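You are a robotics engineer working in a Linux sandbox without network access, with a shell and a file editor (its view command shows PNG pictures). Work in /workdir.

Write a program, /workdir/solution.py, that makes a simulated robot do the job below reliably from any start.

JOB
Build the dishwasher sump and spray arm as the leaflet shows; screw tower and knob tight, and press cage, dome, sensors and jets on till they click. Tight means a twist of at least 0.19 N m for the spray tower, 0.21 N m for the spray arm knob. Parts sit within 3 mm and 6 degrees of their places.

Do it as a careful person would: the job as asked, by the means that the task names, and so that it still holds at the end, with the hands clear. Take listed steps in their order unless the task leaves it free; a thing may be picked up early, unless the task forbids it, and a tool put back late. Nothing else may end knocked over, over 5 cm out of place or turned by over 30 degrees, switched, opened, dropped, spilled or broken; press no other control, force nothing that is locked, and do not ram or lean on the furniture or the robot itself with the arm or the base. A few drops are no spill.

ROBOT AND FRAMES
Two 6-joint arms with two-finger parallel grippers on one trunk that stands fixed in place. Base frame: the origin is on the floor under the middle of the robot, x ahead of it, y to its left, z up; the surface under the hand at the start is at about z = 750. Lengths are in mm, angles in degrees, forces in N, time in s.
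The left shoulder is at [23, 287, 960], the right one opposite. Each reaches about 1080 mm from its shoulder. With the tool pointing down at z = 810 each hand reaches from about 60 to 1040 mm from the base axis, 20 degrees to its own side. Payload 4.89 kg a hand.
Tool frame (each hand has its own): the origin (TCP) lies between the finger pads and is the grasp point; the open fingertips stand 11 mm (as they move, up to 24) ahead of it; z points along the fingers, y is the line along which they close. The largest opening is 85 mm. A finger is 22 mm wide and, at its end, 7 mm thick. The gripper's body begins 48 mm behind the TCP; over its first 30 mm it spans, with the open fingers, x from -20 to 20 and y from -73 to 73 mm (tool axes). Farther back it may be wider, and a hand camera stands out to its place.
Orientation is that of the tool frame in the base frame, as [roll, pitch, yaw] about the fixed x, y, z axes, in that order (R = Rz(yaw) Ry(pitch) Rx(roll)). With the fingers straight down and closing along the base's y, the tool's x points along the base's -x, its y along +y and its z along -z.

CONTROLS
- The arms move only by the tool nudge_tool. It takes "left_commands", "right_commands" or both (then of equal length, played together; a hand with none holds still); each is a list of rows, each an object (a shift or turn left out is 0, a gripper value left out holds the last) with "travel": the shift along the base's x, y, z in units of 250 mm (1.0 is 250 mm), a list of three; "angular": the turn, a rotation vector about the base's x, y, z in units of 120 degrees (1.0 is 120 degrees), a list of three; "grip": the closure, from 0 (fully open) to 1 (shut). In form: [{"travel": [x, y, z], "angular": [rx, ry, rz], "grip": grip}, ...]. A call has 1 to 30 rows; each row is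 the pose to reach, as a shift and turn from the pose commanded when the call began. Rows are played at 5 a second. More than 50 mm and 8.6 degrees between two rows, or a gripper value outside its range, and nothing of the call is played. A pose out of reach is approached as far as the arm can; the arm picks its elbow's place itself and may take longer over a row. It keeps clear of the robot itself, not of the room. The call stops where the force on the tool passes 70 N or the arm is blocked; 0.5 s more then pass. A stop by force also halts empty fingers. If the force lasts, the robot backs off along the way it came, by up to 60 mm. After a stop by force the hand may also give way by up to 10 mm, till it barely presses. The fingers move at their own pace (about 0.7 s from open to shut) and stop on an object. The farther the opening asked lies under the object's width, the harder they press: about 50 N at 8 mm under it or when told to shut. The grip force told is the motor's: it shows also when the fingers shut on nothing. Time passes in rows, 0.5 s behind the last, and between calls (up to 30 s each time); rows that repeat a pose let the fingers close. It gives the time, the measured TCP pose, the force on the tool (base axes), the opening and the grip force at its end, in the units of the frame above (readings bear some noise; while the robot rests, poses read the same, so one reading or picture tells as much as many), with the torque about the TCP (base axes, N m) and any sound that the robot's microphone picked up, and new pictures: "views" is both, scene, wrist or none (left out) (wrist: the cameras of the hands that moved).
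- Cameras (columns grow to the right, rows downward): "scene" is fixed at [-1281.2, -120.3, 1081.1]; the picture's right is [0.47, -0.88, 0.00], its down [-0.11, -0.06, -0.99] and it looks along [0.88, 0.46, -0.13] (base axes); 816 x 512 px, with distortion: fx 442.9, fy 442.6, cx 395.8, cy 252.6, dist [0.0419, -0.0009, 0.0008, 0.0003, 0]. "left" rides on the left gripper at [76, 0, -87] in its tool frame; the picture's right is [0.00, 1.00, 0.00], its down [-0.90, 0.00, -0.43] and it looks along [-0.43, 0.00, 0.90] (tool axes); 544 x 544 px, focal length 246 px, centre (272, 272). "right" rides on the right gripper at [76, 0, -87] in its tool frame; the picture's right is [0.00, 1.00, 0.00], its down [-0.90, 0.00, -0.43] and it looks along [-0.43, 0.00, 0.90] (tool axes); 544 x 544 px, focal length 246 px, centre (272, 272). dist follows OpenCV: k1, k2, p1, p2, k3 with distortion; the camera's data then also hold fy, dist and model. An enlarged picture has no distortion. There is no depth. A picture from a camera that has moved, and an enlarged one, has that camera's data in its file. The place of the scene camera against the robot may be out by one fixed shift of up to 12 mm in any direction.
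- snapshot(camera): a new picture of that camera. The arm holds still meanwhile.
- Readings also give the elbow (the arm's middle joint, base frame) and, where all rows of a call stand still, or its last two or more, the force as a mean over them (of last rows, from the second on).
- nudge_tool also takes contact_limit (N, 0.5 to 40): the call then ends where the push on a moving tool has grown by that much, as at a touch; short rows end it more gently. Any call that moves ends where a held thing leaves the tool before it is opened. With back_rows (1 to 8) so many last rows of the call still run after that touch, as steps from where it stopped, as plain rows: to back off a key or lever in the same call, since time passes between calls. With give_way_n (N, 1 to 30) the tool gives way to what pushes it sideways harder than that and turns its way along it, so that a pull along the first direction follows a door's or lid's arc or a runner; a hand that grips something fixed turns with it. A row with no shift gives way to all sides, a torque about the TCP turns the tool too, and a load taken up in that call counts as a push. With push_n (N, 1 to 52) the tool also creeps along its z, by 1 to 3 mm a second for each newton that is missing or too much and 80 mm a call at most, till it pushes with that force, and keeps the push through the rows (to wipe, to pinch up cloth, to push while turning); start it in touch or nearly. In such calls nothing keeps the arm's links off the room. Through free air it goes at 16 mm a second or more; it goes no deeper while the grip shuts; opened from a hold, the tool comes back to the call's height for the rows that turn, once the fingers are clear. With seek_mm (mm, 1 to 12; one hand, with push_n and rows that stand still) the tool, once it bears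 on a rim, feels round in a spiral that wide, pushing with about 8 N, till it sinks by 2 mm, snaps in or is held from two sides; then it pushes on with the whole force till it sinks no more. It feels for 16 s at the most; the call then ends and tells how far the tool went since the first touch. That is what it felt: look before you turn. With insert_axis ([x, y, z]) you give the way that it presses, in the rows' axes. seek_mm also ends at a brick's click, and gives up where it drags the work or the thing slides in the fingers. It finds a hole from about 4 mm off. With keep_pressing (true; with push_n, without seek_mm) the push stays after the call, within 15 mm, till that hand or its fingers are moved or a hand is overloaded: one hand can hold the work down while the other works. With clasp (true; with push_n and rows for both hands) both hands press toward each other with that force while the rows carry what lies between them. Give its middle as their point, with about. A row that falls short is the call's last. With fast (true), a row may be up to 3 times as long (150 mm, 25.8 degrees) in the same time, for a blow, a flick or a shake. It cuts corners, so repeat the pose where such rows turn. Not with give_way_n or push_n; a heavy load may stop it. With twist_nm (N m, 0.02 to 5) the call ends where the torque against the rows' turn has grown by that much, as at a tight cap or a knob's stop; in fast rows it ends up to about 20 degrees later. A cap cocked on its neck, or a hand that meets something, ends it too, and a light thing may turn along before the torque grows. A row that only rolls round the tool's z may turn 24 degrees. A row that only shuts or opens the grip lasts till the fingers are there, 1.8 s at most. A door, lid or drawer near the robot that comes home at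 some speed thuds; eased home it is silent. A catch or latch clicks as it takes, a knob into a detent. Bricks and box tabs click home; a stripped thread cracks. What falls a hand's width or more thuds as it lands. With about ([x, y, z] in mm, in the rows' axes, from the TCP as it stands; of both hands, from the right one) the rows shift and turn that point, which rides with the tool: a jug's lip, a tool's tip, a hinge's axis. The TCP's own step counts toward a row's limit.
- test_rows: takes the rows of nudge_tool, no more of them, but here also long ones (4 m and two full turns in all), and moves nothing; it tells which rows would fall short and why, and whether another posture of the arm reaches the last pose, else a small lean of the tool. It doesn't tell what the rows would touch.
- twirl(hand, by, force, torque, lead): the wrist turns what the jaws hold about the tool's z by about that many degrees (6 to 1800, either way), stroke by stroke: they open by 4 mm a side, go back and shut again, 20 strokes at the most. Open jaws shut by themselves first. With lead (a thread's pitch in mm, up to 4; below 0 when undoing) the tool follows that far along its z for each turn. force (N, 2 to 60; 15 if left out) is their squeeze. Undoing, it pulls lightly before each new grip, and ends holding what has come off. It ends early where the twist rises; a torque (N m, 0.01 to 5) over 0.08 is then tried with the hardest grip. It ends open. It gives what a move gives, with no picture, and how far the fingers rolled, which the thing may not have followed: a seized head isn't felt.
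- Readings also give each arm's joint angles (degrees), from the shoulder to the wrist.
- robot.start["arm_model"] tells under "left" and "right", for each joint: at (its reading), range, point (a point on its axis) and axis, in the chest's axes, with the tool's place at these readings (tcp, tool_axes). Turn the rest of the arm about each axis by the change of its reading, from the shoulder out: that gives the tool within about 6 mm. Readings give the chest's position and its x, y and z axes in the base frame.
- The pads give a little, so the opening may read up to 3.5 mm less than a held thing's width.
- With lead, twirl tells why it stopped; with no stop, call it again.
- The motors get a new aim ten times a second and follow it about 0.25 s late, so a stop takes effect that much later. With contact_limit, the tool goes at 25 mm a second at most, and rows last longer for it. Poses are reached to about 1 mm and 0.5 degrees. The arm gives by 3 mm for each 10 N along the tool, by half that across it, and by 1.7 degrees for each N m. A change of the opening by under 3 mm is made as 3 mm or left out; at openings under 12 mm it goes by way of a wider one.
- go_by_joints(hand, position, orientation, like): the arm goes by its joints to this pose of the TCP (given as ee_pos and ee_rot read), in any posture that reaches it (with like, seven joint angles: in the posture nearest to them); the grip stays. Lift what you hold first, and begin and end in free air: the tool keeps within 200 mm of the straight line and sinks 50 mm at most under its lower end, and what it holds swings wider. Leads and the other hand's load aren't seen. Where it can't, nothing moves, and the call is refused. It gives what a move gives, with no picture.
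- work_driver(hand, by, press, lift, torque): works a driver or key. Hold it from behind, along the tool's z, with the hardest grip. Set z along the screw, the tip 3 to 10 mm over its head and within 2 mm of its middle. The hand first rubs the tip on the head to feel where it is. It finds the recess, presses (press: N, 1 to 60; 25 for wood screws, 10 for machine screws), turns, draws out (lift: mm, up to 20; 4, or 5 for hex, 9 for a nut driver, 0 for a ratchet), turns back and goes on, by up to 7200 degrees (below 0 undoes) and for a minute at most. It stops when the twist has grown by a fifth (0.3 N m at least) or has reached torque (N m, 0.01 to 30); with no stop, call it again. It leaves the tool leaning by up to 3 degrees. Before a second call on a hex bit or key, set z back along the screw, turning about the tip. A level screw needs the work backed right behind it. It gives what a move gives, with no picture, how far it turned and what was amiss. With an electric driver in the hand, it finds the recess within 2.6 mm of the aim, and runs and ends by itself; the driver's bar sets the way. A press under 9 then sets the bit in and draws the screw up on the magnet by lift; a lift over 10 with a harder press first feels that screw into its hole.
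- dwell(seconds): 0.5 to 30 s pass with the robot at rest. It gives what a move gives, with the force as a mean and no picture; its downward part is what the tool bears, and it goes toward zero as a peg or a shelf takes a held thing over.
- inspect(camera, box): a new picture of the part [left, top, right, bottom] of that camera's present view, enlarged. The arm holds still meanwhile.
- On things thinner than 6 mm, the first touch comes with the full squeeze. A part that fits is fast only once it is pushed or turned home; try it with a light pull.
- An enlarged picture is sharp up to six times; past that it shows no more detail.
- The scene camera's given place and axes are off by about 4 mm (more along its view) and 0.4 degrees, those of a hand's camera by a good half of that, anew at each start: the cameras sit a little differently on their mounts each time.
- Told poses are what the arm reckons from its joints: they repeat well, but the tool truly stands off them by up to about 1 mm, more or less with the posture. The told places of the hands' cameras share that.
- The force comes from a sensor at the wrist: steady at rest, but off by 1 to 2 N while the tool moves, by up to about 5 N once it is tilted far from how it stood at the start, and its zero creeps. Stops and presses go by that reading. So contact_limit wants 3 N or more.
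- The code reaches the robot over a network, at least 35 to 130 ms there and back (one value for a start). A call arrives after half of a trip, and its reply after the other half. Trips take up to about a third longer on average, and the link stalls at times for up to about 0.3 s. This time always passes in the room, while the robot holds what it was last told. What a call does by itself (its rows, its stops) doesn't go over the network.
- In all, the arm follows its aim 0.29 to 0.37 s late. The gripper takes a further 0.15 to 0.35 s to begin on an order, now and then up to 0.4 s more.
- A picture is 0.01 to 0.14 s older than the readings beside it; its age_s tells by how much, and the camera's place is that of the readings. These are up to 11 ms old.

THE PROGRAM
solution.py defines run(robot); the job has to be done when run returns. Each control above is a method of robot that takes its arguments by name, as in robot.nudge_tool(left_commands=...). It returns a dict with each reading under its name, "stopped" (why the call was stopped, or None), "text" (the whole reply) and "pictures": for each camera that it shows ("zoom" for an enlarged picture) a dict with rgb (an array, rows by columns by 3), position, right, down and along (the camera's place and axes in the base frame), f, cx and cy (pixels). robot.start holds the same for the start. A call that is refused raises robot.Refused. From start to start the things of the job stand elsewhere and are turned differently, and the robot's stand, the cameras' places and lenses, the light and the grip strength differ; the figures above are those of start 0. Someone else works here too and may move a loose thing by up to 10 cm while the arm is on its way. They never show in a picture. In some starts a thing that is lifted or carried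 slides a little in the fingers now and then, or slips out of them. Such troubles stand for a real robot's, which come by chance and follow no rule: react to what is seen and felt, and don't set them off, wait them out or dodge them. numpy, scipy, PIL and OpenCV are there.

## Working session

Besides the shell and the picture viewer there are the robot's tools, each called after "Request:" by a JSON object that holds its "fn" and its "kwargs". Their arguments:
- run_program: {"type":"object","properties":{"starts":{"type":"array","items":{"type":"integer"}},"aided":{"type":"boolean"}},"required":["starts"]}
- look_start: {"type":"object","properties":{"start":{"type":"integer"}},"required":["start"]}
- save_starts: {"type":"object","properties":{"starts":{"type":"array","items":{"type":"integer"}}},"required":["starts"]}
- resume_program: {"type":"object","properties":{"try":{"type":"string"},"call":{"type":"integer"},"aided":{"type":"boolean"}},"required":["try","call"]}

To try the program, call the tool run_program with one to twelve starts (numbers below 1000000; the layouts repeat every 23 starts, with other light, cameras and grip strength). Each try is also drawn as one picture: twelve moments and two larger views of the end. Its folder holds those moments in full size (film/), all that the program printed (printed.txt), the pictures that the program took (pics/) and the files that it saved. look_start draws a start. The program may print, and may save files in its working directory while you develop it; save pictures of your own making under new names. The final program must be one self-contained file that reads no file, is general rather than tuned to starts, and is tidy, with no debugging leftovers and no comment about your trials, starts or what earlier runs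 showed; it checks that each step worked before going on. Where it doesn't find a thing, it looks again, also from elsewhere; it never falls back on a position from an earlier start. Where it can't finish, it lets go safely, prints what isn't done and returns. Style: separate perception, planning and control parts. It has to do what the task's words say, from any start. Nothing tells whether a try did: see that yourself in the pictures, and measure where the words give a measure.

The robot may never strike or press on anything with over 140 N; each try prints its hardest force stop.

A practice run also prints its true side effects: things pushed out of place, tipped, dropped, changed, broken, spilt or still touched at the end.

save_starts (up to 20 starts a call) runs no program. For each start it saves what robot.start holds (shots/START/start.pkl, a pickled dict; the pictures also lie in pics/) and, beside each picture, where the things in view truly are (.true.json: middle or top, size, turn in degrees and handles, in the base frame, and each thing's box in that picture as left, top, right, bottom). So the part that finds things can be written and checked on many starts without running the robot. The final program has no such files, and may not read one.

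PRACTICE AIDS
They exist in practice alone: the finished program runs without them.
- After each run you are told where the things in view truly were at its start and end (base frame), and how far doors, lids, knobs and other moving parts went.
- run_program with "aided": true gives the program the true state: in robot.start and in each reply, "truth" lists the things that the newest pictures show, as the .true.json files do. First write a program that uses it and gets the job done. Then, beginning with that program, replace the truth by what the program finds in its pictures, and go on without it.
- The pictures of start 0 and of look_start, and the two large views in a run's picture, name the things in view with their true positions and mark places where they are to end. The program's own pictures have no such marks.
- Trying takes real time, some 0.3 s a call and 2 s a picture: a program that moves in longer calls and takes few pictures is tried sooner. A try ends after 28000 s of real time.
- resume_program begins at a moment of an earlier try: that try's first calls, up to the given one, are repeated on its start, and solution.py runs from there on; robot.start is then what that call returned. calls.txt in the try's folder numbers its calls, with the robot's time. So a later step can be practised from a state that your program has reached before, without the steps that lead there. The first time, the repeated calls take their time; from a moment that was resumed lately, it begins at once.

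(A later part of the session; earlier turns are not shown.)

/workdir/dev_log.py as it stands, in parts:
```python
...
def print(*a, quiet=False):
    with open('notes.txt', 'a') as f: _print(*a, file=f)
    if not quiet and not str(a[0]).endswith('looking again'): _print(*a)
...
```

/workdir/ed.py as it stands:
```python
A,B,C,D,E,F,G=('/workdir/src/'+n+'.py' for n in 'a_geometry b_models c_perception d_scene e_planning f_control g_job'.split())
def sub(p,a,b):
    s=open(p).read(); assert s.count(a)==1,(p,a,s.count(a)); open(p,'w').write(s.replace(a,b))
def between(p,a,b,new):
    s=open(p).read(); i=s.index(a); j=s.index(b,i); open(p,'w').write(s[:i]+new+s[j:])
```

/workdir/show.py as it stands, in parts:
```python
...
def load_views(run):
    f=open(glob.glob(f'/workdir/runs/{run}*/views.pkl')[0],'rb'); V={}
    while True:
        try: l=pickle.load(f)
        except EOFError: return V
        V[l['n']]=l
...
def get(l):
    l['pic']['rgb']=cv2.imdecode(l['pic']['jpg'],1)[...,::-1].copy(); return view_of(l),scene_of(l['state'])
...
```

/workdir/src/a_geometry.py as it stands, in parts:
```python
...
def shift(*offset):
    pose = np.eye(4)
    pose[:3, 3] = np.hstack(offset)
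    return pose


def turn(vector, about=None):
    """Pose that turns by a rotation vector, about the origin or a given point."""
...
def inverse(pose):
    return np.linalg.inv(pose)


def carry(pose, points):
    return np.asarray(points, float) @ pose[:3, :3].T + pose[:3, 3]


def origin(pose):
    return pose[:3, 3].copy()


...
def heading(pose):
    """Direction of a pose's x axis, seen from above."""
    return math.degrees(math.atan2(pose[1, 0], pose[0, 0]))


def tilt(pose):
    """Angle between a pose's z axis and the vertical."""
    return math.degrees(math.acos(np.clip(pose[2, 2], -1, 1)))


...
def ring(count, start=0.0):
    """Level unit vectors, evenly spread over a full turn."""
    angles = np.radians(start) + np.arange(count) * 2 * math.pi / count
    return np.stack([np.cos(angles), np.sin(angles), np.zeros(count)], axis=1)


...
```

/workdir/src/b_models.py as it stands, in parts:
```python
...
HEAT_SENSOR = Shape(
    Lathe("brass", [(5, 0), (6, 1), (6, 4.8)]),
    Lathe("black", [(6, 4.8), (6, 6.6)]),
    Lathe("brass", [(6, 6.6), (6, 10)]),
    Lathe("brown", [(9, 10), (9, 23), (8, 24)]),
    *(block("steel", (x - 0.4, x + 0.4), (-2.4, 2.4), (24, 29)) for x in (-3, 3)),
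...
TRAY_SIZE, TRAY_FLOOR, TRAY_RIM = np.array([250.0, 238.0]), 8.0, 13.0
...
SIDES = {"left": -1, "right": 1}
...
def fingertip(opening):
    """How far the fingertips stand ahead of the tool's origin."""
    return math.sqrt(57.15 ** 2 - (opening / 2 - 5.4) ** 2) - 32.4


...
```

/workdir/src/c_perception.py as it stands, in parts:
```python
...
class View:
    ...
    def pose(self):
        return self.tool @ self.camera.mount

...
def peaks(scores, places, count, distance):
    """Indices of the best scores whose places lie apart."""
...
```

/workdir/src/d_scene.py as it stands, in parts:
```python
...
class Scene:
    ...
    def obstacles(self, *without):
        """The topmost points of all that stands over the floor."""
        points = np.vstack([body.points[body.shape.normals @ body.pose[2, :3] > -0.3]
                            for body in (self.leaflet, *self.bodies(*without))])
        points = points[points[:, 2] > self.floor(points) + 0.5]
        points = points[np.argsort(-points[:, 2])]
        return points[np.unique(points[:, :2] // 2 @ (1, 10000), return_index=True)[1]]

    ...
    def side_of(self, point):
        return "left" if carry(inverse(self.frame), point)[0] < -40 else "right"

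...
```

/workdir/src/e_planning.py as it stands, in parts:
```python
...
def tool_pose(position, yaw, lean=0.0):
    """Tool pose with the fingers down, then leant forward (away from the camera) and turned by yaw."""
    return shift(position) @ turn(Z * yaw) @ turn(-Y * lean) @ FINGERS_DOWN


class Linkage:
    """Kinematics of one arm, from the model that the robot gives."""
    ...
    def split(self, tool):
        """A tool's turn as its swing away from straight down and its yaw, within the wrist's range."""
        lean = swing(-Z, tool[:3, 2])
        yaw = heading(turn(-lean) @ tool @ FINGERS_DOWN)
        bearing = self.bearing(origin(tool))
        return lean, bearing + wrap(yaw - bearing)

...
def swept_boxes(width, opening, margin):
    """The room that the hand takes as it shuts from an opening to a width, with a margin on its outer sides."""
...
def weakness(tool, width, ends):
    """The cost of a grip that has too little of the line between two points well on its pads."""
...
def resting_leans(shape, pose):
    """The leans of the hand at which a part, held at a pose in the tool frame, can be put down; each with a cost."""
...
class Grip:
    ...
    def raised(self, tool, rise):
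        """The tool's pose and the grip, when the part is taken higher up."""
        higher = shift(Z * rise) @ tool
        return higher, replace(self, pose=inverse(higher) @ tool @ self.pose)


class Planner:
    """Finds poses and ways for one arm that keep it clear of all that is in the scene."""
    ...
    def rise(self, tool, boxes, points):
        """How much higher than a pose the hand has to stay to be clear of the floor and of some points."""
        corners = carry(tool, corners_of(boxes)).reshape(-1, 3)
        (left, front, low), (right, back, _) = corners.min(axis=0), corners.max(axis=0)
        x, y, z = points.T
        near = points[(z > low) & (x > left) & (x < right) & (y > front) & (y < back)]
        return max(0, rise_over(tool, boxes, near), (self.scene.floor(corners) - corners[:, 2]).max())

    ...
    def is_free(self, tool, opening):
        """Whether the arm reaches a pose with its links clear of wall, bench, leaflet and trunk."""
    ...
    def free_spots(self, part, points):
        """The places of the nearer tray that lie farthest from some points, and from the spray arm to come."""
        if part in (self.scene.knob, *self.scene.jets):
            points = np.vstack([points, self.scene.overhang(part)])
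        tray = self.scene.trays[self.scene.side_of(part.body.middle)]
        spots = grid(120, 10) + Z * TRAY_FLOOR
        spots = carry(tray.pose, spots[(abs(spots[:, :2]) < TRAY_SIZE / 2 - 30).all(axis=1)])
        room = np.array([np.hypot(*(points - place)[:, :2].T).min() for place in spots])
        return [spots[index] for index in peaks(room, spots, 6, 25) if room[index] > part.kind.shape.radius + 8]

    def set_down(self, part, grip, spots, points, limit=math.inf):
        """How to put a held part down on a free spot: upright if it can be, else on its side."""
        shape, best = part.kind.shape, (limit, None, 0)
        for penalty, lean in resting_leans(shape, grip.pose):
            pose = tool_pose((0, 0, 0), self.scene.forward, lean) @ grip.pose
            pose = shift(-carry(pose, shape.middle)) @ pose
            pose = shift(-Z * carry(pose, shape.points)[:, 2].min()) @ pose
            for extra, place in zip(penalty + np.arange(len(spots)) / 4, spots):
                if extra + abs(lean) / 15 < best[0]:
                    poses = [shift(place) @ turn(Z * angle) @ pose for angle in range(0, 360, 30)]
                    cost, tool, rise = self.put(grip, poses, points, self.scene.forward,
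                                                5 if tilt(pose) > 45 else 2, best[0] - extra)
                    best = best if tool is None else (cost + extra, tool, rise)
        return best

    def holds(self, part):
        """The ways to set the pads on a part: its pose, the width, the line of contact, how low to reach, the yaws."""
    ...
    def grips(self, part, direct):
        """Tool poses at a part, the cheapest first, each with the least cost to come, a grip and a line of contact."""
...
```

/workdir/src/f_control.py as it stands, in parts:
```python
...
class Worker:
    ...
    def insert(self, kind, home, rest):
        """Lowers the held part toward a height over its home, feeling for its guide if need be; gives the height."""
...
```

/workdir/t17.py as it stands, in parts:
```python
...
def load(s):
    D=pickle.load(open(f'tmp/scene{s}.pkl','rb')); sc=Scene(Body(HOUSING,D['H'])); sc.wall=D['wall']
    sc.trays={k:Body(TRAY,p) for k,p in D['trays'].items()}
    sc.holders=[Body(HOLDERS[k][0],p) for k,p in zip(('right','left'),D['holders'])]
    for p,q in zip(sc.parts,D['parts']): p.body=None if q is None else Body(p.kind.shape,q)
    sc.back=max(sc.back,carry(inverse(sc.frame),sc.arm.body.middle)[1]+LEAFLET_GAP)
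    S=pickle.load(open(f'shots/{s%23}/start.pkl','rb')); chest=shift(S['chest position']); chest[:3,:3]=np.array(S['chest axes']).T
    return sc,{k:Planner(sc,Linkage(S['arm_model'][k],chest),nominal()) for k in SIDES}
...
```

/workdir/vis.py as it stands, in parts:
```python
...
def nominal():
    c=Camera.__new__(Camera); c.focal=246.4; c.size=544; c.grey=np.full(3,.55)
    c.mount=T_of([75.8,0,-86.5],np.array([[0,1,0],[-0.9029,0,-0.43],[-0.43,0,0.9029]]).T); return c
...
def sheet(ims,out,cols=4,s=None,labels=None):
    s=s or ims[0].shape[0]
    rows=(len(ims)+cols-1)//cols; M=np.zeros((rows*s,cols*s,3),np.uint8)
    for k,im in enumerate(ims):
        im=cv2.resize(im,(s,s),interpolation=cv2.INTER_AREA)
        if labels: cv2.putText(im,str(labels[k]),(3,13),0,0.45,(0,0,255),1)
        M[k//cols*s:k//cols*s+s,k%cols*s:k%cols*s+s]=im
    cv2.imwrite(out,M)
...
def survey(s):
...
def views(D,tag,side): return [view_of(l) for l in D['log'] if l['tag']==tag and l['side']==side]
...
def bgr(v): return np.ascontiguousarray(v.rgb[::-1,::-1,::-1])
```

```bash
cd /workdir && cat t17.py show.py build.py; ls runs/030_start103 | head -30; grep -n "heat" runs/030_start103/notes.txt | head -40
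```

```text
from vis import *
from e_planning import *
import e_planning,time,sys
def load(s):
    D=pickle.load(open(f'tmp/scene{s}.pkl','rb')); sc=Scene(Body(HOUSING,D['H'])); sc.wall=D['wall']
    sc.trays={k:Body(TRAY,p) for k,p in D['trays'].items()}
    sc.holders=[Body(HOLDERS[k][0],p) for k,p in zip(('right','left'),D['holders'])]
    for p,q in zip(sc.parts,D['parts']): p.body=None if q is None else Body(p.kind.shape,q)
    sc.back=max(sc.back,carry(inverse(sc.frame),sc.arm.body.middle)[1]+LEAFLET_GAP)
    S=pickle.load(open(f'shots/{s%23}/start.pkl','rb')); chest=shift(S['chest position']); chest[:3,:3]=np.array(S['chest axes']).T
    return sc,{k:Planner(sc,Linkage(S['arm_model'][k],chest),nominal()) for k in SIDES}
def desc(pl,T):
    lean,yaw=pl.linkage.split(T); return f'y{wrap(yaw-pl.scene.forward):.0f} l{lean@-ring(1,yaw+90)[0]:.0f}'
def job(s,verbose=False):
    sc,P=load(s); out=[]; log=[]
    e_planning.note=lambda *a: (log.append(a),)
    def take(p,seat):
        pl=P[sc.side_of(p.body.middle)]; t0=time.time()
        v=pl.viewpoint(p.body.middle,200,50); r=seat and p.upright and pl.best_grip(p,True) or pl.best_grip(p,False); t=time.time()-t0
        if not r or v is None: out.append(f'{s} {p.kind.name} NO PLAN view {v is not None} t{t:.0f} tilt {tilt(p.body.pose):.0f} at {carry(inverse(sc.frame),p.body.middle).round()}'); return True
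        T,g=r; c=log[-1][2]; pts=sc.obstacles(p.body)
        _,U,rise=pl.seat(p,g,pts,5) if g.direct else pl.set_down(p,g,pl.free_spots(p,pts),pts)
        if verbose or c>8 or t>10 or not g.direct: out.append(f'{s} {p.kind.name[:6]} t{t:.0f} c{c:.0f} tilt{tilt(p.body.pose):.0f} {desc(pl,T)} p{(g.opening-g.width)/2:.0f} w{g.width:.0f} > {desc(pl,U)} r{rise:.1f} tilt{tilt(U@g.pose):.0f}')
        if g.direct: return True
        p.body.pose=U@g.pose
        if tilt(p.body.pose)<20: p.body.pose=level(p.body.pose)
    for p in sc.parts:
        if p is sc.arm:
            for o in (sc.knob,*sc.jets):
                if o.body and np.hypot(*(sc.overhang(o)-o.body.middle)[:,:2].T).min()<32: take(o,False)
        for k in range(4):
            if not p.body: out.append(f'{s} {p.kind.name} missing'); break
            if take(p,True): break
        p.mount=shift(p.place)@turn(Z*p.kind.lead); p.state='done'; p.body=Body(p.kind.shape,sc.home(p))
        if p is sc.knob: sc.arm.mount=shift(sc.arm.place); sc.restack()
    return '\n'.join(out)
if __name__=='__main__':
    from multiprocessing import Pool
    cv2.setNumThreads(0)
    if len(sys.argv)==2: print(job(int(sys.argv[1]),True))
    else: print('\n'.join(x for x in Pool(2).map(job,list(map(int,sys.argv[1:])) or range(92,115),1) if x))
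"""show.py RUN n1 n2 ... : overlays of logged views -> tmp/o.png"""
from vis import *
from d_scene import *
import sys,glob
def load_views(run):
    f=open(glob.glob(f'/workdir/runs/{run}*/views.pkl')[0],'rb'); V={}
    while True:
        try: l=pickle.load(f)
        except EOFError: return V
        V[l['n']]=l
def scene_of(S):
    sc=Scene(Body(HOUSING,S['frame'])); sc.housing.pose=S['H']; sc.wall=S['wall']
    sc.trays={k:Body(TRAY,p) for k,p in S['trays'].items()}; sc.holders=[Body(HOLDERS[k][0],p) for k,p in S['holders']]
    for p,(st,pose,mount,turned) in zip(sc.parts,S['parts']): p.state,p.body,p.mount=st,None if pose is None else Body(p.kind.shape,pose),mount
    return sc
def get(l):
    l['pic']['rgb']=cv2.imdecode(l['pic']['jpg'],1)[...,::-1].copy(); return view_of(l),scene_of(l['state'])
if __name__=='__main__':
    V=load_views(sys.argv[1]); ims=[]; args=[a for a in sys.argv[2:] if a[0]!='-']; ns=[]
    for a in args: ns+=list(range(int(a.split(':')[0]),int(a.split(':')[-1])+1))
    ns=[n for n in ns if n in V]
    for n in ns:
        v,sc=get(V[n]); ims.append(bgr(v) if '-r' in sys.argv else overlay(v,[b for b in sc.bodies() if v.depth(b.middle)>20],1,flip=True))
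    sheet(ims,'tmp/o.png',min(len(ims),3 if len(ims)<=6 else 4),500 if len(ims)<=6 else 380,ns)
"""build.py [dev [TRY CALL]] -> solution.py"""
import sys,glob
dev=len(sys.argv)>1
out=[]
for f in sorted(glob.glob('/workdir/src/[a-z]_*.py')):
    t=''.join(l for l in open(f) if '# DEV' not in l or (dev and l.lstrip().startswith('note('))).strip('\n')
    out.append(t)
AUTO=[a for a in sys.argv[2:] if a.endswith('.py')]; sys.argv=[a for a in sys.argv if a not in AUTO]
if dev: out.append(f"RESUME = {list(zip(sys.argv[2::2],map(int,sys.argv[3::2]))) or None}\n"+open('/workdir/dev_log.py').read())
out+=[open(a).read() for a in AUTO]
open('/workdir/solution.py','w').write('\n\n\n'.join(out).rstrip('\n')+'\n')
calls.txt
film
film.png
notes.txt
pics
printed.txt
solution.py
start.pkl
state0.pkl
state11.pkl
state122.pkl
state157.pkl
state24.pkl
state32.pkl
state53.pkl
state78.pkl
views.pkl
22:  [32 p11] found heat sensor 0.26 [369.8  14.5 767.3] 84.61
84:== heat sensor call 157 t 312.3 cpu 88
86:  [165 p43] grip heat sensor 27.66 (32.02 -92.27 0.00 [ 8.  12.  20.3])
93:  [186 p50] grip heat sensor 22.58 (30 41.85 15.00 [-16.8  -0.   16.7])
102:  [212 p57] grip heat sensor 20.02 (30 -47.83 0.00 [-16.7  -0.   18. ])
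109:  [235 p64] grip heat sensor 20.00 (30 -47.98 0.00 [-16.7  -0.   17.9])
115:heat sensor: it does not come to stand upright; looking again
117:  [259 p71] grip heat sensor 20.01 (30 -47.89 0.00 [-16.7   0.   17.8])
124:  [282 p78] grip heat sensor 20.01 (30 -47.73 0.00 [-16.7   0.   18.3])
131:  [301 p85] grip heat sensor 20.02 (30 -48.16 0.00 [-16.7  -0.   17.7])
138:  [324 p92] grip heat sensor 20.00 (30 -48.13 0.00 [-16.7   0.   18.2])
144:heat sensor: it does not come to stand upright; looking again
146:  [348 p99] grip heat sensor 20.02 (30 -47.59 0.00 [-16.7   0.   17.7])
153:  [371 p106] grip heat sensor 20.03 (30 -47.77 0.00 [-16.7   0.   17.7])
160:  [390 p113] grip heat sensor 20.00 (30 -48.09 0.00 [-16.7  -0.   18. ])
167:  [413 p120] grip heat sensor 20.01 (30 -47.67 0.00 [-16.7   0.   18. ])
173:heat sensor: it does not come to stand upright; looking again
175:  [434 p127] grip heat sensor 20.01 (30 -48.13 0.00 [-16.7   0.   18.5])
182:  [457 p134] grip heat sensor 20.02 (30 -47.57 0.00 [-16.7  -0.   18. ])
189:  [480 p141] grip heat sensor 20.00 (30 -47.53 0.00 [-16.7  -0.   18.3])
196:  [500 p148] grip heat sensor 20.01 (30 -47.30 0.00 [-16.7  -0.   17.9])
202:heat sensor: it does not come to stand upright; looking again
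204:  [520 p155] grip heat sensor 20.01 (30 -48.52 0.00 [-16.7   0.   18.1])
211:  [539 p162] grip heat sensor 20.01 (30 -47.90 0.00 [-16.7  -0.   17.7])
218:  [558 p169] grip heat sensor 20.00 (30 -47.84 0.00 [-16.7   0.   17.9])
225:  [578 p176] grip heat sensor 20.03 (30 -47.95 0.00 [-16.7   0.   17.7])
231:heat sensor: it does not come to stand upright; looking again
233:  [602 p183] grip heat sensor 20.01 (30 -47.79 0.00 [-16.7  -0.   17.6])
240:  [621 p190] grip heat sensor 20.02 (30 -47.80 0.00 [-16.7  -0.   17.9])
247:  [640 p197] grip heat sensor 20.01 (30 -47.82 0.00 [-16.7  -0.   17.7])
254:  [659 p204] grip heat sensor 20.01 (30 -48.05 0.00 [-16.7  -0.   17.8])
260:heat sensor: it does not come to stand upright; looking again
262:  [683 p211] grip heat sensor 20.01 (30 -48.11 0.00 [-16.7  -0.   17.9])
269:  [706 p218] grip heat sensor 20.00 (30 -48.15 0.00 [-16.7  -0.   18. ])
276:  [726 p225] grip heat sensor 20.01 (30 -47.96 0.00 [-16.7  -0.   18. ])
283:  [749 p232] grip heat sensor 20.00 (30 -47.85 0.00 [-16.7   0.   18.2])
289:heat sensor: it does not come to stand upright; looking again
291:  [769 p239] grip heat sensor 20.02 (30 -48.16 0.00 [-16.7   0.   17.8])
298:  [788 p246] grip heat sensor 20.01 (30 -48.02 0.00 [-16.7  -0.   18.1])
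305:  [807 p253] grip heat sensor 20.02 (30 -47.65 0.00 [-16.7   0.   18.3])
```

```bash
cd /workdir && export OMP_NUM_THREADS=1 OPENBLAS_NUM_THREADS=1; cat > t32.py <<'E'
from show import *
from e_planning import *
import e_planning,time
e_planning.note=lambda *a: print(a)
run,n=sys.argv[1],int(sys.argv[2])
V=load_views(run); v,sc=get(V[n])
S=pickle.load(open(glob.glob(f'runs/{run}*/start.pkl')[0],'rb')); chest=shift(S['chest position']); chest[:3,:3]=np.array(S['chest axes']).T
P={k:Planner(sc,Linkage(S['arm_model'][k],chest),nominal()) for k in SIDES}
p=sc.parts[4]; pl=P[sc.side_of(p.body.middle)]
print('fwd',sc.forward,'part',carry(inverse(sc.frame),p.body.middle),p.body.pose[:3,2], HEAT_SENSOR.tipping)
pts=sc.obstacles(p.body); spots=pl.free_spots(p,pts)
print([ (carry(inverse(sc.frame),s).round(), np.hypot(*(pts-s)[:,:2].T).min().round()) for s in spots])
seen=set()
for cost,to_come,tool,ends,grip in pl.grips(p,False):
    if abs(grip.opening-grip.width-5)>0.1: continue
    lean,yaw=pl.linkage.split(tool); L=round(lean@-ring(1,yaw+90)[0]); key=(round(yaw),L)
    if key in seen: continue
    seen.add(key)
    boxes = swept_boxes(grip.width, grip.opening, 2.5)
    r1,r2=pl.rise(tool, boxes, pts), pl.rise(tool, boxes, carry(tool @ grip.pose, p.kind.solid))
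    t2,g2=grip.raised(tool,max(r1,r2))
    w=weakness(t2,grip.width,ends)
    print(key,grip.width.__round__(),'cost %.1f to_come %.1f rise %.1f %.1f weak %.1f'%(cost,to_come,r1,r2,w),pl.is_free(t2,grip.opening),np.round(resting_leans(HEAT_SENSOR,g2.pose)).tolist(), pl.set_down(p,g2,spots,pts)[0] if w<50 else None)
E
timeout 500 python3 t32.py 030_start103 57
```

```text
fwd -48.05682154488082 part [345.67 -29.08  15.88] [-0.67  0.74  0.  ] 16.01957466927238
[(array([346., -29.,   8.]), np.float64(38.0)), (array([187., -48.,   8.]), np.float64(37.0)), (array([218., -57.,   8.]), np.float64(35.0)), (array([343.,  21.,   8.]), np.float64(33.0)), (array([256., -34.,   8.]), np.float64(32.0)), (array([308., -51.,   8.]), np.float64(30.0))]
(-48, 15) 18 cost 2.8 to_come 5.0 rise 0.9 0.9 weak 0.0 True [[0.0, -75.0], [3.0, -67.0], [20.0, 15.0]] 21.01460005565767
(-48, 45) 18 cost 4.8 to_come 3.0 rise 1.7 1.7 weak 7.3 False [[0.0, -45.0], [3.0, -37.0], [20.0, 45.0]] 3.485399944342329
(-48, 30) 18 cost 3.8 to_come 4.0 rise 1.4 1.4 weak 5.1 False [[0.0, -60.0], [3.0, -52.0], [20.0, 30.0]] 4.585399944342329
(132, -75) 18 cost 7.9 to_come 1.0 rise 16.1 10.9 weak inf False [[0.0, 15.0], [3.0, 7.0]] None
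(132, -60) 18 cost 6.9 to_come 2.0 rise 2.6 1.9 weak 8.2 False [[0.0, 30.0], [3.0, 22.0], [20.0, -60.0]] 2.1853999443423313
(132, -45) 18 cost 5.9 to_come 3.0 rise 1.7 1.7 weak 7.3 False [[0.0, 45.0], [3.0, 37.0], [20.0, -45.0]] 3.1853999443423318
(132, -30) 18 cost 4.9 to_come 6.5 rise 1.4 1.4 weak 5.1 False [[3.0, 52.0], [20.0, -30.0]] 6.651414122033252
(-48, 0) 18 cost 1.8 to_come 20.0 rise 0.3 0.3 weak 0.0 True [[20.0, 0.0]] 20.01460005565776
(132, 0) 18 cost 2.9 to_come 20.0 rise 0.3 0.3 weak 0.0 True [[20.0, -0.0]] 20.01460005565776
(-48, -15) 18 cost 2.8 to_come 21.0 rise 0.9 0.9 weak 0.0 True [[20.0, -15.0]] 20.985399944342326
(132, 15) 18 cost 3.9 to_come 21.0 rise 0.9 0.9 weak 0.0 True [[20.0, 15.0]] 20.98539994434233
(132, -15) 18 cost 3.9 to_come 21.0 rise 0.9 0.9 weak 0.0 True [[20.0, -15.0]] 21.014600055657667
(-48, -30) 18 cost 3.8 to_come 22.0 rise 1.4 1.4 weak 5.1 True [[20.0, -30.0]] 21.98539994434233
(-138, 0) 24 cost 2.3 to_come 24.0 rise 0.3 0.3 weak 0.0 False [[24, 0]] 24.000000056918243
(42, 0) 24 cost 2.4 to_come 24.0 rise 0.3 0.3 weak 0.0 True [[24, 0]] 24.000000056918243
(132, 30) 18 cost 4.9 to_come 22.0 rise 1.4 1.4 weak 5.1 True [[20.0, 30.0]] 22.18539994434233
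(-138, -15) 24 cost 3.3 to_come 24.0 rise 0.9 0.9 weak 1.3 False [[24, 0]] 24.000000056918243
(-138, 15) 24 cost 3.3 to_come 24.0 rise 0.9 0.9 weak 1.3 False [[24, 0]] 24.0
(42, -15) 24 cost 3.4 to_come 24.0 rise 0.9 0.9 weak 1.3 True [[24, 0]] 24.0
(42, 15) 24 cost 3.4 to_come 24.0 rise 0.9 0.9 weak 1.3 True [[24, 0]] 24.000000056918243
(-48, -45) 18 cost 4.8 to_come 23.0 rise 12.0 1.7 weak inf True [[20.0, -45.0]] None
(-138, -30) 24 cost 4.3 to_come 24.0 rise 1.4 1.4 weak 8.1 False [[24, 0]] 24.0
(-138, 30) 24 cost 4.3 to_come 24.0 rise 1.4 1.4 weak 8.1 False [[24, 0]] 24.0
(42, -30) 24 cost 4.4 to_come 24.0 rise 1.4 1.4 weak 8.1 True [[24, 0]] 24.0
(42, 30) 24 cost 4.4 to_come 24.0 rise 1.4 1.4 weak 8.1 False [[24, 0]] 24.0
(132, 45) 18 cost 5.9 to_come 23.0 rise 25.3 1.7 weak inf True [[20.0, 45.0]] None
(-138, -45) 24 cost 5.3 to_come 24.0 rise 1.7 1.7 weak 10.6 False [[24, 0]] 24.000000056918243
(-138, 45) 24 cost 5.3 to_come 24.0 rise 1.7 1.7 weak 10.6 False [[24, 0]] 24.0
(42, -45) 24 cost 5.4 to_come 24.0 rise 1.7 1.7 weak 10.6 True [[24, 0]] 24.0
(42, 45) 24 cost 5.4 to_come 24.0 rise 1.7 1.7 weak 10.6 False [[24, 0]] 24.0
(-48, -60) 18 cost 5.8 to_come 24.0 rise 41.1 1.9 weak inf True [[20.0, -60.0]] None
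(-138, -60) 24 cost 6.3 to_come 24.0 rise 1.9 1.9 weak 2.5 False [[24, 0]] 24.0
(42, -60) 24 cost 6.4 to_come 24.0 rise 3.6 1.9 weak 9.5 True [[24, 0]] 24.000000056918243
(-138, -75) 24 cost 7.3 to_come 24.0 rise 11.0 11.0 weak inf False [[24, 0]] None
(42, -75) 24 cost 7.4 to_come 24.0 rise 25.3 19.0 weak inf False [[24, 0]] None
(-48, -75) 18 cost 6.8 to_come 25.0 rise 71.3 18.9 weak inf False [[20.0, -75.0]] None
```

```bash
cd /workdir && export OMP_NUM_THREADS=1 OPENBLAS_NUM_THREADS=1; cat > tmp/e1.py <<'E'
import sys; sys.path.insert(0,'/workdir')
from ed import *
sub(E,'''    def set_down(self, part, grip, spots, points, limit=math.inf):
        """How to put a held part down on a free spot: upright if it can be, else on its side."""
''','''    def can_right(self, kind, pose, points):
        """Whether a part that lies at a pose can be taken there at a slant, as it has to be to stand it up."""
        hold = kind.holds[0]
        tool = tool_pose(carry(pose, Z * (hold.low + hold.high) / 2), heading(pose @ turn(Y * 90)), 45)
        tool = tool @ shift(-Z * fingertip(hold.width))
        return self.rise(tool, swept_boxes(hold.width, hold.width + 8, 4), points) < 4 \\
            and self.is_free(tool, hold.width + 8)

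    def set_down(self, part, grip, spots, points, limit=math.inf):
        """How to put a held part down on a free spot: upright if it can be, else so that it can be stood up next."""
''')
sub(E,'''                    poses = [shift(place) @ turn(Z * angle) @ pose for angle in range(0, 360, 30)]
''','''                    poses = [shift(place) @ turn(Z * angle) @ pose for angle in range(0, 360, 30)]
                    poses = [pose for pose in poses if tilt(pose) < 45 or self.can_right(part.kind, pose, points)]
''')
sub(E,"peaks(room, spots, 6, 25)","peaks(room, spots, 9, 25)")
E
python3 tmp/e1.py; grep -n "def heading" -A6 src/a_geometry.py; grep -n "def tilt" -A4 src/a_geometry.py; grep -n "def peaks" -A14 src/*.py; timeout 500 python3 t32.py 030_start103 57 | head -12; (time timeout 560 python3 t17.py) 2>&1 | cut -c1-150
```

```text
59:def heading(pose):
60-    """Direction of a pose's x axis, seen from above."""
61-    return math.degrees(math.atan2(pose[1, 0], pose[0, 0]))
62-
63-
64-def tilt(pose):
65-    """Angle between a pose's z axis and the vertical."""
64:def tilt(pose):
65-    """Angle between a pose's z axis and the vertical."""
66-    return math.degrees(math.acos(np.clip(pose[2, 2], -1, 1)))
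67-
68-
src/c_perception.py:199:def peaks(scores, places, count, distance):
src/c_perception.py-200-    """Indices of the best scores whose places lie apart."""
src/c_perception.py-201-    found, free = [], np.ones(len(scores), bool)
src/c_perception.py-202-    while free.any() and len(found) < count:
src/c_perception.py-203-        found.append(int(np.where(free, scores, -np.inf).argmax()))
src/c_perception.py-204-        free &= np.linalg.norm(places - places[found[-1]], axis=1) > distance
src/c_perception.py-205-    return found
src/c_perception.py-206-
src/c_perception.py-207-
src/c_perception.py-208-def find_housing(view, table):
src/c_perception.py-209-    """The housing in a view, and how well it fits: first its rim, then the turn that suits its ports."""
src/c_perception.py-210-    centre = view.eye * (1, 1, 0) + Z * table
src/c_perception.py-211-    offsets = grid(600, 6)
src/c_perception.py-212-    rim, _ = edge_support(view, *circle(centre + Z * 43, 107, 12), offsets, 2.5)
src/c_perception.py-213-    found = []
fwd -48.05682154488082 part [345.67 -29.08  15.88] [-0.67  0.74  0.  ] 16.01957466927238
[(array([346., -29.,   8.]), np.float64(38.0)), (array([187., -48.,   8.]), np.float64(37.0)), (array([218., -57.,   8.]), np.float64(35.0)), (array([343.,  21.,   8.]), np.float64(33.0)), (array([256., -34.,   8.]), np.float64(32.0)), (array([308., -51.,   8.]), np.float64(30.0)), (array([175., -19.,   8.]), np.float64(29.0)), (array([263.,  26.,   8.]), np.float64(26.0)), (array([255.,  -4.,   8.]), np.float64(23.0))]
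(-48, 15) 18 cost 2.8 to_come 5.0 rise 0.9 0.9 weak 0.0 True [[0.0, -75.0], [3.0, -67.0], [20.0, 15.0]] 21.21460005565767
(-48, 45) 18 cost 4.8 to_come 3.0 rise 1.7 1.7 weak 7.3 False [[0.0, -45.0], [3.0, -37.0], [20.0, 45.0]] 3.485399944342329
(-48, 30) 18 cost 3.8 to_come 4.0 rise 1.4 1.4 weak 5.1 False [[0.0, -60.0], [3.0, -52.0], [20.0, 30.0]] 4.585399944342329
(132, -75) 18 cost 7.9 to_come 1.0 rise 16.1 10.9 weak inf False [[0.0, 15.0], [3.0, 7.0]] None
(132, -60) 18 cost 6.9 to_come 2.0 rise 2.6 1.9 weak 8.2 False [[0.0, 30.0], [3.0, 22.0], [20.0, -60.0]] 2.1853999443423313
(132, -45) 18 cost 5.9 to_come 3.0 rise 1.7 1.7 weak 7.3 False [[0.0, 45.0], [3.0, 37.0], [20.0, -45.0]] 3.1853999443423318
(132, -30) 18 cost 4.9 to_come 6.5 rise 1.4 1.4 weak 5.1 False [[3.0, 52.0], [20.0, -30.0]] 6.651414122033252
(-48, 0) 18 cost 1.8 to_come 20.0 rise 0.3 0.3 weak 0.0 True [[20.0, 0.0]] 20.214600055657762
(132, 0) 18 cost 2.9 to_come 20.0 rise 0.3 0.3 weak 0.0 True [[20.0, -0.0]] 20.81460005565776
(-48, -15) 18 cost 2.8 to_come 21.0 rise 0.9 0.9 weak 0.0 True [[20.0, -15.0]] 21.18539994434233
92 ball t2 c10 tilt0 y75 l15 p6 w19 > y0 l15 r3.5 tilt0
92 heat sensor missing
92 orange t0 c0 tilt0 y0 l0 p6 w17 > y0 l0 r0.0 tilt0
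92 orange t2 c10 tilt0 y75 l30 p6 w17 > y90 l30 r0.0 tilt0
93 ball t2 c10 tilt0 y60 l15 p6 w19 > y0 l15 r3.5 tilt0
93 heat sensor missing
94 ball t2 c10 tilt0 y75 l15 p6 w19 > y-0 l15 r3.5 tilt0
94 orange t0 c0 tilt0 y0 l0 p6 w17 > y0 l0 r0.0 tilt0
95 ball t2 c10 tilt0 y90 l15 p6 w19 > y0 l15 r3.5 tilt0
95 heat s t1 c35 tilt105 y-30 l0 p2 w26 > y60 l0 r0.0 tilt105
95 heat s t1 c9 tilt105 y150 l-60 p6 w18 > y0 l45 r0.0 tilt0
95 orange t0 c0 tilt0 y0 l0 p6 w17 > y0 l0 r0.0 tilt0
95 blue j t0 c0 tilt0 y0 l0 p6 w17 > y0 l0 r0.0 tilt0
96 heat sensor missing
96 orange jet NO PLAN view True t3 tilt 0 at [-354. -119.    8.]
97 ball t2 c10 tilt0 y75 l15 p6 w19 > y0 l15 r3.5 tilt0
97 heat s t0 c25 tilt93 y-12 l0 p6 w24 > y60 l0 r0.0 tilt93
97 heat s t1 c10 tilt93 y-30 l-45 p6 w18 > y0 l48 r0.0 tilt0
97 blue j t0 c0 tilt0 y0 l0 p6 w17 > y0 l0 r0.0 tilt0
98 ball t1 c9 tilt0 y90 l0 p6 w19 > y0 l0 r1.8 tilt0
98 heat s t2 c22 tilt92 y73 l0 p6 w18 > y150 l2 r0.0 tilt90
98 heat s t3 c10 tilt90 y-30 l30 p6 w18 > y120 l-60 r0.0 tilt0
98 orange t0 c0 tilt0 y0 l0 p6 w17 > y0 l0 r0.0 tilt0
99 ball t3 c10 tilt0 y60 l15 p6 w19 > y0 l15 r3.5 tilt0
99 heat s t3 c21 tilt92 y-56 l0 p6 w18 > y30 l-2 r0.0 tilt90
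99 heat s t1 c9 tilt90 y30 l30 p6 w18 > y150 l-60 r0.0 tilt0
99 orange t0 c0 tilt0 y0 l0 p6 w17 > y0 l0 r0.0 tilt0
100 ball t2 c13 tilt0 y-30 l-15 p2 w19 > y-30 l-15 r2.9 tilt0
100 heat sensor NO PLAN view True t1 tilt 91 at [ 262. -137.    9.]
100 orange t0 c0 tilt0 y0 l0 p6 w17 > y0 l0 r0.0 tilt0
101 ball t2 c10 tilt0 y75 l15 p6 w19 > y0 l15 r3.5 tilt0
102 ball t1 c16 tilt0 y120 l15 p4 w19 > y0 l15 r2.5 tilt0
102 heat s t119 c46 tilt180 y-45 l-60 p6 w18 > y0 l30 r3.3 tilt90
102 heat s t1 c10 tilt90 y-180 l30 p6 w18 > y120 l-60 r0.0 tilt0
103 ball t2 c14 tilt0 y30 l45 p6 w19 > y-30 l45 r2.7 tilt0
103 heat s t0 c23 tilt89 y53 l0 p6 w18 > y-60 l1 r0.0 tilt90
103 heat s t1 c9 tilt90 y-60 l30 p6 w18 > y90 l-60 r0.0 tilt0
103 tower t0 c12 tilt111 y76 l15 p6 w30 > y60 l-74 r0.0 tilt22
103 tower t0 c2 tilt22 y60 l0 p6 w30 > y0 l-22 r0.0 tilt0
104 heat s t1 c25 tilt99 y-35 l0 p6 w26 > y-90 l0 r0.0 tilt99
104 heat s t2 c10 tilt99 y-180 l45 p6 w18 > y-30 l-54 r0.0 tilt0
105 ball t1 c9 tilt0 y90 l0 p6 w19 > y0 l0 r1.8 tilt0
105 heat s t1 c25 tilt91 y-50 l0 p6 w24 > y30 l0 r0.0 tilt91
105 heat s t0 c8 tilt91 y120 l-60 p6 w18 > y0 l31 r0.0 tilt0
106 heat s t2 c11 tilt92 y21 l-45 p6 w18 > y-30 l47 r0.0 tilt0
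106 orange t0 c1 tilt0 y30 l0 p6 w17 > y0 l0 r0.0 tilt0
106 blue j t0 c0 tilt0 y0 l0 p6 w17 > y0 l0 r0.0 tilt0
107 heat s t3 c10 tilt89 y63 l-30 p6 w18 > y0 l51 r0.1 tilt8
107 orange t0 c0 tilt0 y0 l0 p6 w17 > y0 l0 r0.0 tilt0
108 ball t1 c9 tilt0 y90 l0 p4 w19 > y0 l0 r1.8 tilt0
108 heat s t1 c9 tilt92 y-51 l30 p6 w18 > y150 l-62 r0.0 tilt0
108 orange t0 c0 tilt0 y0 l0 p6 w17 > y0 l0 r0.0 tilt0
109 ball t2 c15 tilt0 y-90 l-15 p6 w19 > y0 l-15 r2.7 tilt0
109 heat s t1 c27 tilt115 y-27 l0 p4 w27 > y-60 l0 r0.0 tilt115
109 heat s t4 c19 tilt115 y30 l45 p2 w18 > y120 l-62 r1.9 tilt8
110 ball t2 c10 tilt0 y45 l15 p6 w19 > y0 l15 r3.5 tilt0
110 heat sensor NO PLAN view True t1 tilt 91 at [ 273. -139.    9.]
110 orange t0 c0 tilt0 y0 l0 p6 w17 > y0 l0 r0.0 tilt0
111 heat s t1 c20 tilt91 y39 l30 p4 w18 > y90 l-61 r0.0 tilt0
111 orange t0 c0 tilt0 y0 l0 p6 w17 > y0 l0 r0.0 tilt0
112 ball t2 c10 tilt0 y60 l15 p6 w19 > y0 l15 r3.5 tilt0
112 heat s t2 c28 tilt114 y-78 l0 p6 w18 > y0 l24 r1.9 tilt90
112 heat s t2 c10 tilt90 y-180 l30 p6 w18 > y150 l-60 r0.0 tilt0
112 orange t0 c0 tilt0 y0 l0 p6 w17 > y0 l0 r0.0 tilt0
113 ball t2 c10 tilt0 y75 l15 p6 w19 > y-0 l15 r3.5 tilt0
113 heat s t4 c23 tilt87 y46 l0 p6 w18 > y30 l3 r0.0 tilt90
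113 heat s t1 c9 tilt90 y30 l30 p6 w18 > y-60 l-60 r0.0 tilt0
113 blue j t0 c0 tilt0 y0 l0 p6 w17 > y0 l0 r0.0 tilt0
113 blue j t1 c10 tilt0 y90 l30 p6 w17 > y90 l30 r0.0 tilt0
114 orange t0 c0 tilt0 y0 l0 p6 w17 > y0 l0 r0.0 tilt0
114 blue j t0 c0 tilt0 y0 l0 p6 w17 > y0 l0 r0.0 tilt0

real	2m52.603s
user	5m37.602s
sys	0m1.408s
```

```bash
cd /workdir && export OMP_NUM_THREADS=1 OPENBLAS_NUM_THREADS=1; cat t16.py; cat > t33.py <<'E'
from t17 import *
import json,glob
for s,name in ((96,'orange jet'),(100,'heat sensor'),(110,'heat sensor'),(92,'heat sensor'),(93,'heat sensor'),(96,'heat sensor'),(102,'heat sensor')):
    sc,P=load(s)
    print(s,name,'wall',carry(inverse(sc.frame),origin(sc.wall)).round(),'trays',{k:(carry(inverse(sc.frame),origin(t.pose)).round(),round(heading(inverse(sc.frame)@t.pose),1)) for k,t in sc.trays.items()})
    for p in sc.parts:
        if p.kind.name==name and p.body:
            t=sc.trays[sc.side_of(p.body.middle)]
            print('   in tray',carry(inverse(t.pose),p.body.middle).round(1),(inverse(t.pose)@p.body.pose)[:3,2].round(2))
    T={}
    for f in glob.glob(f'shots/{s%23}/pics/*.true.json'):
        for t in json.load(open(f))['things'] if isinstance(json.load(open(f)),dict) else json.load(open(f)): T[t['name']]=t
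    for k,t in T.items():
        if name.split()[0] in k: print('   true',{a:b for a,b in t.items() if a!='box'})
E
timeout 100 python3 t33.py
```

```text
from vis import *
from d_scene import *
import d_scene,time,sys
def build(s,verbose=False):
    D=survey(s); H=Body(HOUSING,D['H']['right']); sc=Scene(H); out=[]
    d_scene.note=lambda *a: out.append(a)
    sights=[]
    for side,sg in(('right',1),('left',-1)):
        v=views(D,'tray',side)[0]; ok=sc.add_tray(side,v); assert ok
        sights.append((v,carry(sc.frame,(sg*260,0,0)),290))
    t0=time.time()
    sc.discover([(views(D,'wide','right')[0],carry(sc.frame,(0,165,0)),120)],[sc.arm],sc.UPRIGHT); t1=time.time()
    rest=[p for p in sc.parts if p is not sc.arm]
    sc.discover(sights,rest,sc.UPRIGHT); t2=time.time(); sc.discover(sights,rest,sc.FALLEN); t3=time.time()
    bad=[]
    for p in sc.parts:
        tr=[np.array(t['centre']) for t in D['truth'] if NAMES.get(t['name'])==p.kind.name]
        if not p.body: bad.append((p.kind.name,'missing')); continue
        if tr:
            e=min(np.linalg.norm((p.body.middle-q)[:2]) for q in tr)
            if e>3 and not('jet' in p.kind.name and len(tr)<2): bad.append((p.kind.name,round(float(e),1),round(tilt(p.body.pose))))
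    low=[(a[1],round(a[2],2),round(a[4])) for a in out if a[0]=='found' and (a[2]<.55 or a[1]=='spray arm')]
    pickle.dump(dict(H=H.pose,wall=sc.wall,trays={k:b.pose for k,b in sc.trays.items()},holders=[b.pose for b in sc.holders],parts=[p.body and p.body.pose for p in sc.parts]),open(f'tmp/scene{s}.pkl','wb'))
    return f'{s} t{t1-t0:.0f} {t2-t1:.0f} {t3-t2:.0f} bad {bad} low {low}'
if __name__=='__main__':
    from multiprocessing import Pool
    cv2.setNumThreads(0); print('\n'.join(Pool(2).map(build,list(map(int,sys.argv[1:])) or range(92,115))))
96 orange jet wall [-425.    7.    0.] trays {'right': (array([264.,  -2.,   0.]), -1.2), 'left': (array([-256.,    7.,    0.]), -1.0)}
   in tray [-99.3  71.6  15.5] [0. 0. 1.]
   in tray [ -95.3 -127.7    7.5] [0. 0. 1.]
100 heat sensor wall [-430.    0.    0.] trays {'right': (array([256.,  -0.,   0.]), 0.0), 'left': (array([-261.,   -1.,    0.]), 0.4)}
   in tray [   5.8 -136.6    9. ] [ 0.81 -0.58 -0.02]
   true {'name': 'heat sensor', 'centre': [334.0, -37.0, 759.0], 'size': [18.0, 18.0, 24.0], 'yaw': 96.0, 'tilt': 90, 'foot_top_z': [748.0, 769.0]}
110 heat sensor wall [-421.    0.    0.] trays {'right': (array([258.,  -5.,   0.]), -2.2), 'left': (array([-252.,   -1.,    0.]), -0.1)}
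   in tray [  20.3 -132.7    9. ] [ 0.92 -0.4  -0.01]
   true {'name': 'heat sensor', 'centre': [299.0, -7.0, 759.0], 'size': [18.0, 18.0, 24.0], 'yaw': 109.0, 'tilt': 90, 'foot_top_z': [748.0, 769.0]}
92 heat sensor wall [-433.   -4.    0.] trays {'right': (array([257.,   4.,   0.]), 0.3), 'left': (array([-263.,    2.,    0.]), 0.4)}
   true {'name': 'heat sensor', 'centre': [310.0, -189.0, 762.0], 'size': [18.0, 18.0, 24.0], 'yaw': 137.0, 'tilt': 180, 'foot_top_z': [750.0, 774.0]}
93 heat sensor wall [-432.   -0.    0.] trays {'right': (array([257.,  -0.,   0.]), -0.0), 'left': (array([-261.,   -2.,    0.]), -11.9)}
   true {'name': 'heat sensor', 'centre': [305.0, -55.0, 759.0], 'size': [18.0, 18.0, 24.0], 'yaw': 168.0, 'tilt': 90, 'foot_top_z': [746.0, 771.0]}
96 heat sensor wall [-425.    7.    0.] trays {'right': (array([264.,  -2.,   0.]), -1.2), 'left': (array([-256.,    7.,    0.]), -1.0)}
   true {'name': 'heat sensor', 'centre': [411.0, 40.0, 759.0], 'size': [18.0, 18.0, 24.0], 'yaw': 163.0, 'tilt': 90, 'foot_top_z': [746.0, 771.0]}
102 heat sensor wall [-425.   26.    0.] trays {'right': (array([261., -25.,   0.]), -3.4), 'left': (array([-255.,    7.,    0.]), -3.4)}
   in tray [-44.   -9.2  22.5] [-0.  0. -1.]
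   true {'name': 'heat sensor', 'centre': [308.0, 22.0, 762.0], 'size': [18.0, 18.0, 24.0], 'yaw': 137.0, 'tilt': 180, 'foot_top_z': [750.0, 774.0]}
```

```bash
cd /workdir && export OMP_NUM_THREADS=1 OPENBLAS_NUM_THREADS=1; cat > t34.py <<'E'
from t17 import *
import json,glob
for s in range(92,115):
    sc,P=load(s); T={}
    for f in glob.glob(f'shots/{s%23}/pics/*.true.json'):
        J=json.load(open(f))
        for t in J['things'] if isinstance(J,dict) else J: T[(t['name'],*t.get('centre',t.get('top',[0])))]=t
    out=[]
    for k,t in T.items():
        if 'centre' not in t or any(w in k[0] for w in('tray','housing','arm','leaflet')): continue
        c=np.array(t['centre'],float); tr=sc.trays[sc.side_of(c)]; q=carry(inverse(tr.pose),c)
        if (abs(q[:2])>TRAY_SIZE/2-8).any() or t.get('tilt',0)>10 and 'ball' not in k[0]: out.append(f"{k[0]} h{carry(inverse(sc.frame),c).round()} t{q[:2].round()} {t.get('tilt')}")
    print(s,s%23,'; '.join(out))
E
timeout 100 python3 t34.py; (time timeout 500 python3 t16.py) 2>&1 | cut -c1-230
```

```text
92 0 heat sensor h[ 381. -141.   12.] t[ 123. -146.] 180
93 1 heat sensor h[ 292. -146.   10.] t[  35. -146.] 90
94 2 blue spray jet h[-294. -127.    6.] t[ -36. -130.] 0
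95 3 turbidity sensor h[ 243. -124.   16.] t[ -19. -131.] 2; heat sensor h[344. 142.   9.] t[ 79. 136.] 90
96 4 heat sensor h[ 202. -139.    8.] t[ -59. -138.] 90
97 5 heat sensor h[ 202. -128.    8.] t[ -68. -135.] 90
98 6 heat sensor h[296. -77.  12.] t[  40. -103.] 90
99 7 heat sensor h[234. 116.  18.] t[-26. 105.] 90
100 8 heat sensor h[ 258. -137.    9.] t[   2. -137.] 90
101 9 
102 10 heat sensor h[ 230. -171.   12.] t[ -22. -147.] 180
103 11 heat sensor h[255. -90.  17.] t[-13. -95.] 90; spray tower h[202.  43.  28.] t[-58.  42.] 109
104 12 
105 13 heat sensor h[215. -70.  17.] t[-37. -68.] 90
106 14 turbidity sensor h[ 279. -134.   14.] t[  25. -143.] 0; heat sensor h[282. -49.  16.] t[ 24. -58.] 90
107 15 heat sensor h[226. -77.  17.] t[-31. -77.] 90
108 16 
109 17 heat sensor h[ 361. -148.    8.] t[ 106. -137.] 90
110 18 heat sensor h[ 270. -137.    8.] t[  18. -132.] 90
111 19 heat sensor h[216. -65.  18.] t[-40. -65.] 90; blue spray jet h[-295. -130.    8.] t[ -32. -130.] 0
112 20 heat sensor h[391. -24.  13.] t[134. -24.] 123; blue spray jet h[-297. -131.    7.] t[ -36. -130.] 0
113 21 heat sensor h[251. -77.  17.] t[-11. -98.] 90; blue spray jet h[-394.  -43.    7.] t[-137.  -68.] 0
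114 22 

real	8m20.018s
user	0m0.424s
sys	0m0.051s
```

```bash
cd /workdir && export OMP_NUM_THREADS=1 OPENBLAS_NUM_THREADS=1; pgrep -af python | head; cat vis.py | head -60; cat > t35.py <<'E'
from t17 import *
ims=[]
for s,side in ((96,'left'),(96,'right'),(92,'right'),(93,'right'),(102,'right'),(110,'right')):
    D=survey(s); v=views(D,'tray',side)[0]; ims.append(bgr(v))
sheet(ims,'tmp/o.png',3,540,[96,96,92,93,102,110])
E
timeout 100 python3 t35.py
```

```text
import sys; sys.path.insert(0,'/workdir/src')
import pickle
from c_perception import *
np.set_printoptions(precision=2,suppress=True,linewidth=200)
def T_of(p,R):
    T=np.eye(4);T[:3,:3]=R;T[:3,3]=p;return T
def nominal():
    c=Camera.__new__(Camera); c.focal=246.4; c.size=544; c.grey=np.full(3,.55)
    c.mount=T_of([75.8,0,-86.5],np.array([[0,1,0],[-0.9029,0,-0.43],[-0.43,0,0.9029]]).T); return c
def overlay(view,bodies,s=1,crop=None,flip=False):
    im=cv2.resize(np.ascontiguousarray(view.rgb[...,::-1]),None,fx=s,fy=s,interpolation=cv2.INTER_CUBIC)
    for b in bodies:
        p,t=visible_edges(b,view,[o for o in bodies if o is not b])
        for u,v in (view.project(carry(b.pose,p))+0.5)*s-0.5: cv2.circle(im,(int(round(u*16)),int(round(v*16))),10,(255,0,255),-1,cv2.LINE_AA,4)
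    return im[::-1,::-1].copy() if flip else im
def sheet(ims,out,cols=4,s=None,labels=None):
    s=s or ims[0].shape[0]
    rows=(len(ims)+cols-1)//cols; M=np.zeros((rows*s,cols*s,3),np.uint8)
    for k,im in enumerate(ims):
        im=cv2.resize(im,(s,s),interpolation=cv2.INTER_AREA)
        if labels: cv2.putText(im,str(labels[k]),(3,13),0,0.45,(0,0,255),1)
        M[k//cols*s:k//cols*s+s,k%cols*s:k%cols*s+s]=im
    cv2.imwrite(out,M)
def view_of(l):
    c=nominal(); c.mount=l['mount']; c.grey=l.get('grey',c.grey); return View(l['pic'],c,l['tool'],l['opening'])
def survey(s):
    import glob
    D=pickle.load(open(glob.glob(f'/workdir/runs/*_start{s}/survey.pkl')[0],'rb'))
    for side in('left','right'):
        H=Body(HOUSING,D['H'][side]); cols=[]
        for l in D['log']:
            if l['side']==side and l['tag']=='cal':
                v=view_of(l); P,_=visible_faces(H,v,()); cols.append(np.median(sample(v.smooth,v.project(P)[None])[0],0))
        for l in D['log']:
            if l['side']==side: l['grey']=np.median(cols,0)
    return D
def views(D,tag,side): return [view_of(l) for l in D['log'] if l['tag']==tag and l['side']==side]
NAMES={'overfill float':'float','check ball':'ball','float dome':'dome','ball cage':'cage','heat sensor':'heat sensor','turbidity sensor':'turbidity sensor','sump screen':'screen','diverter disc':'diverter disc','spray tower':'tower','fine filter':'fine filter','coarse filter':'coarse filter','arm bearing ring':'bearing ring','lower spray arm':'spray arm','spray arm knob':'knob','blue spray jet':'blue jet','orange spray jet':'orange jet'}
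def bgr(v): return np.ascontiguousarray(v.rgb[::-1,::-1,::-1])
```

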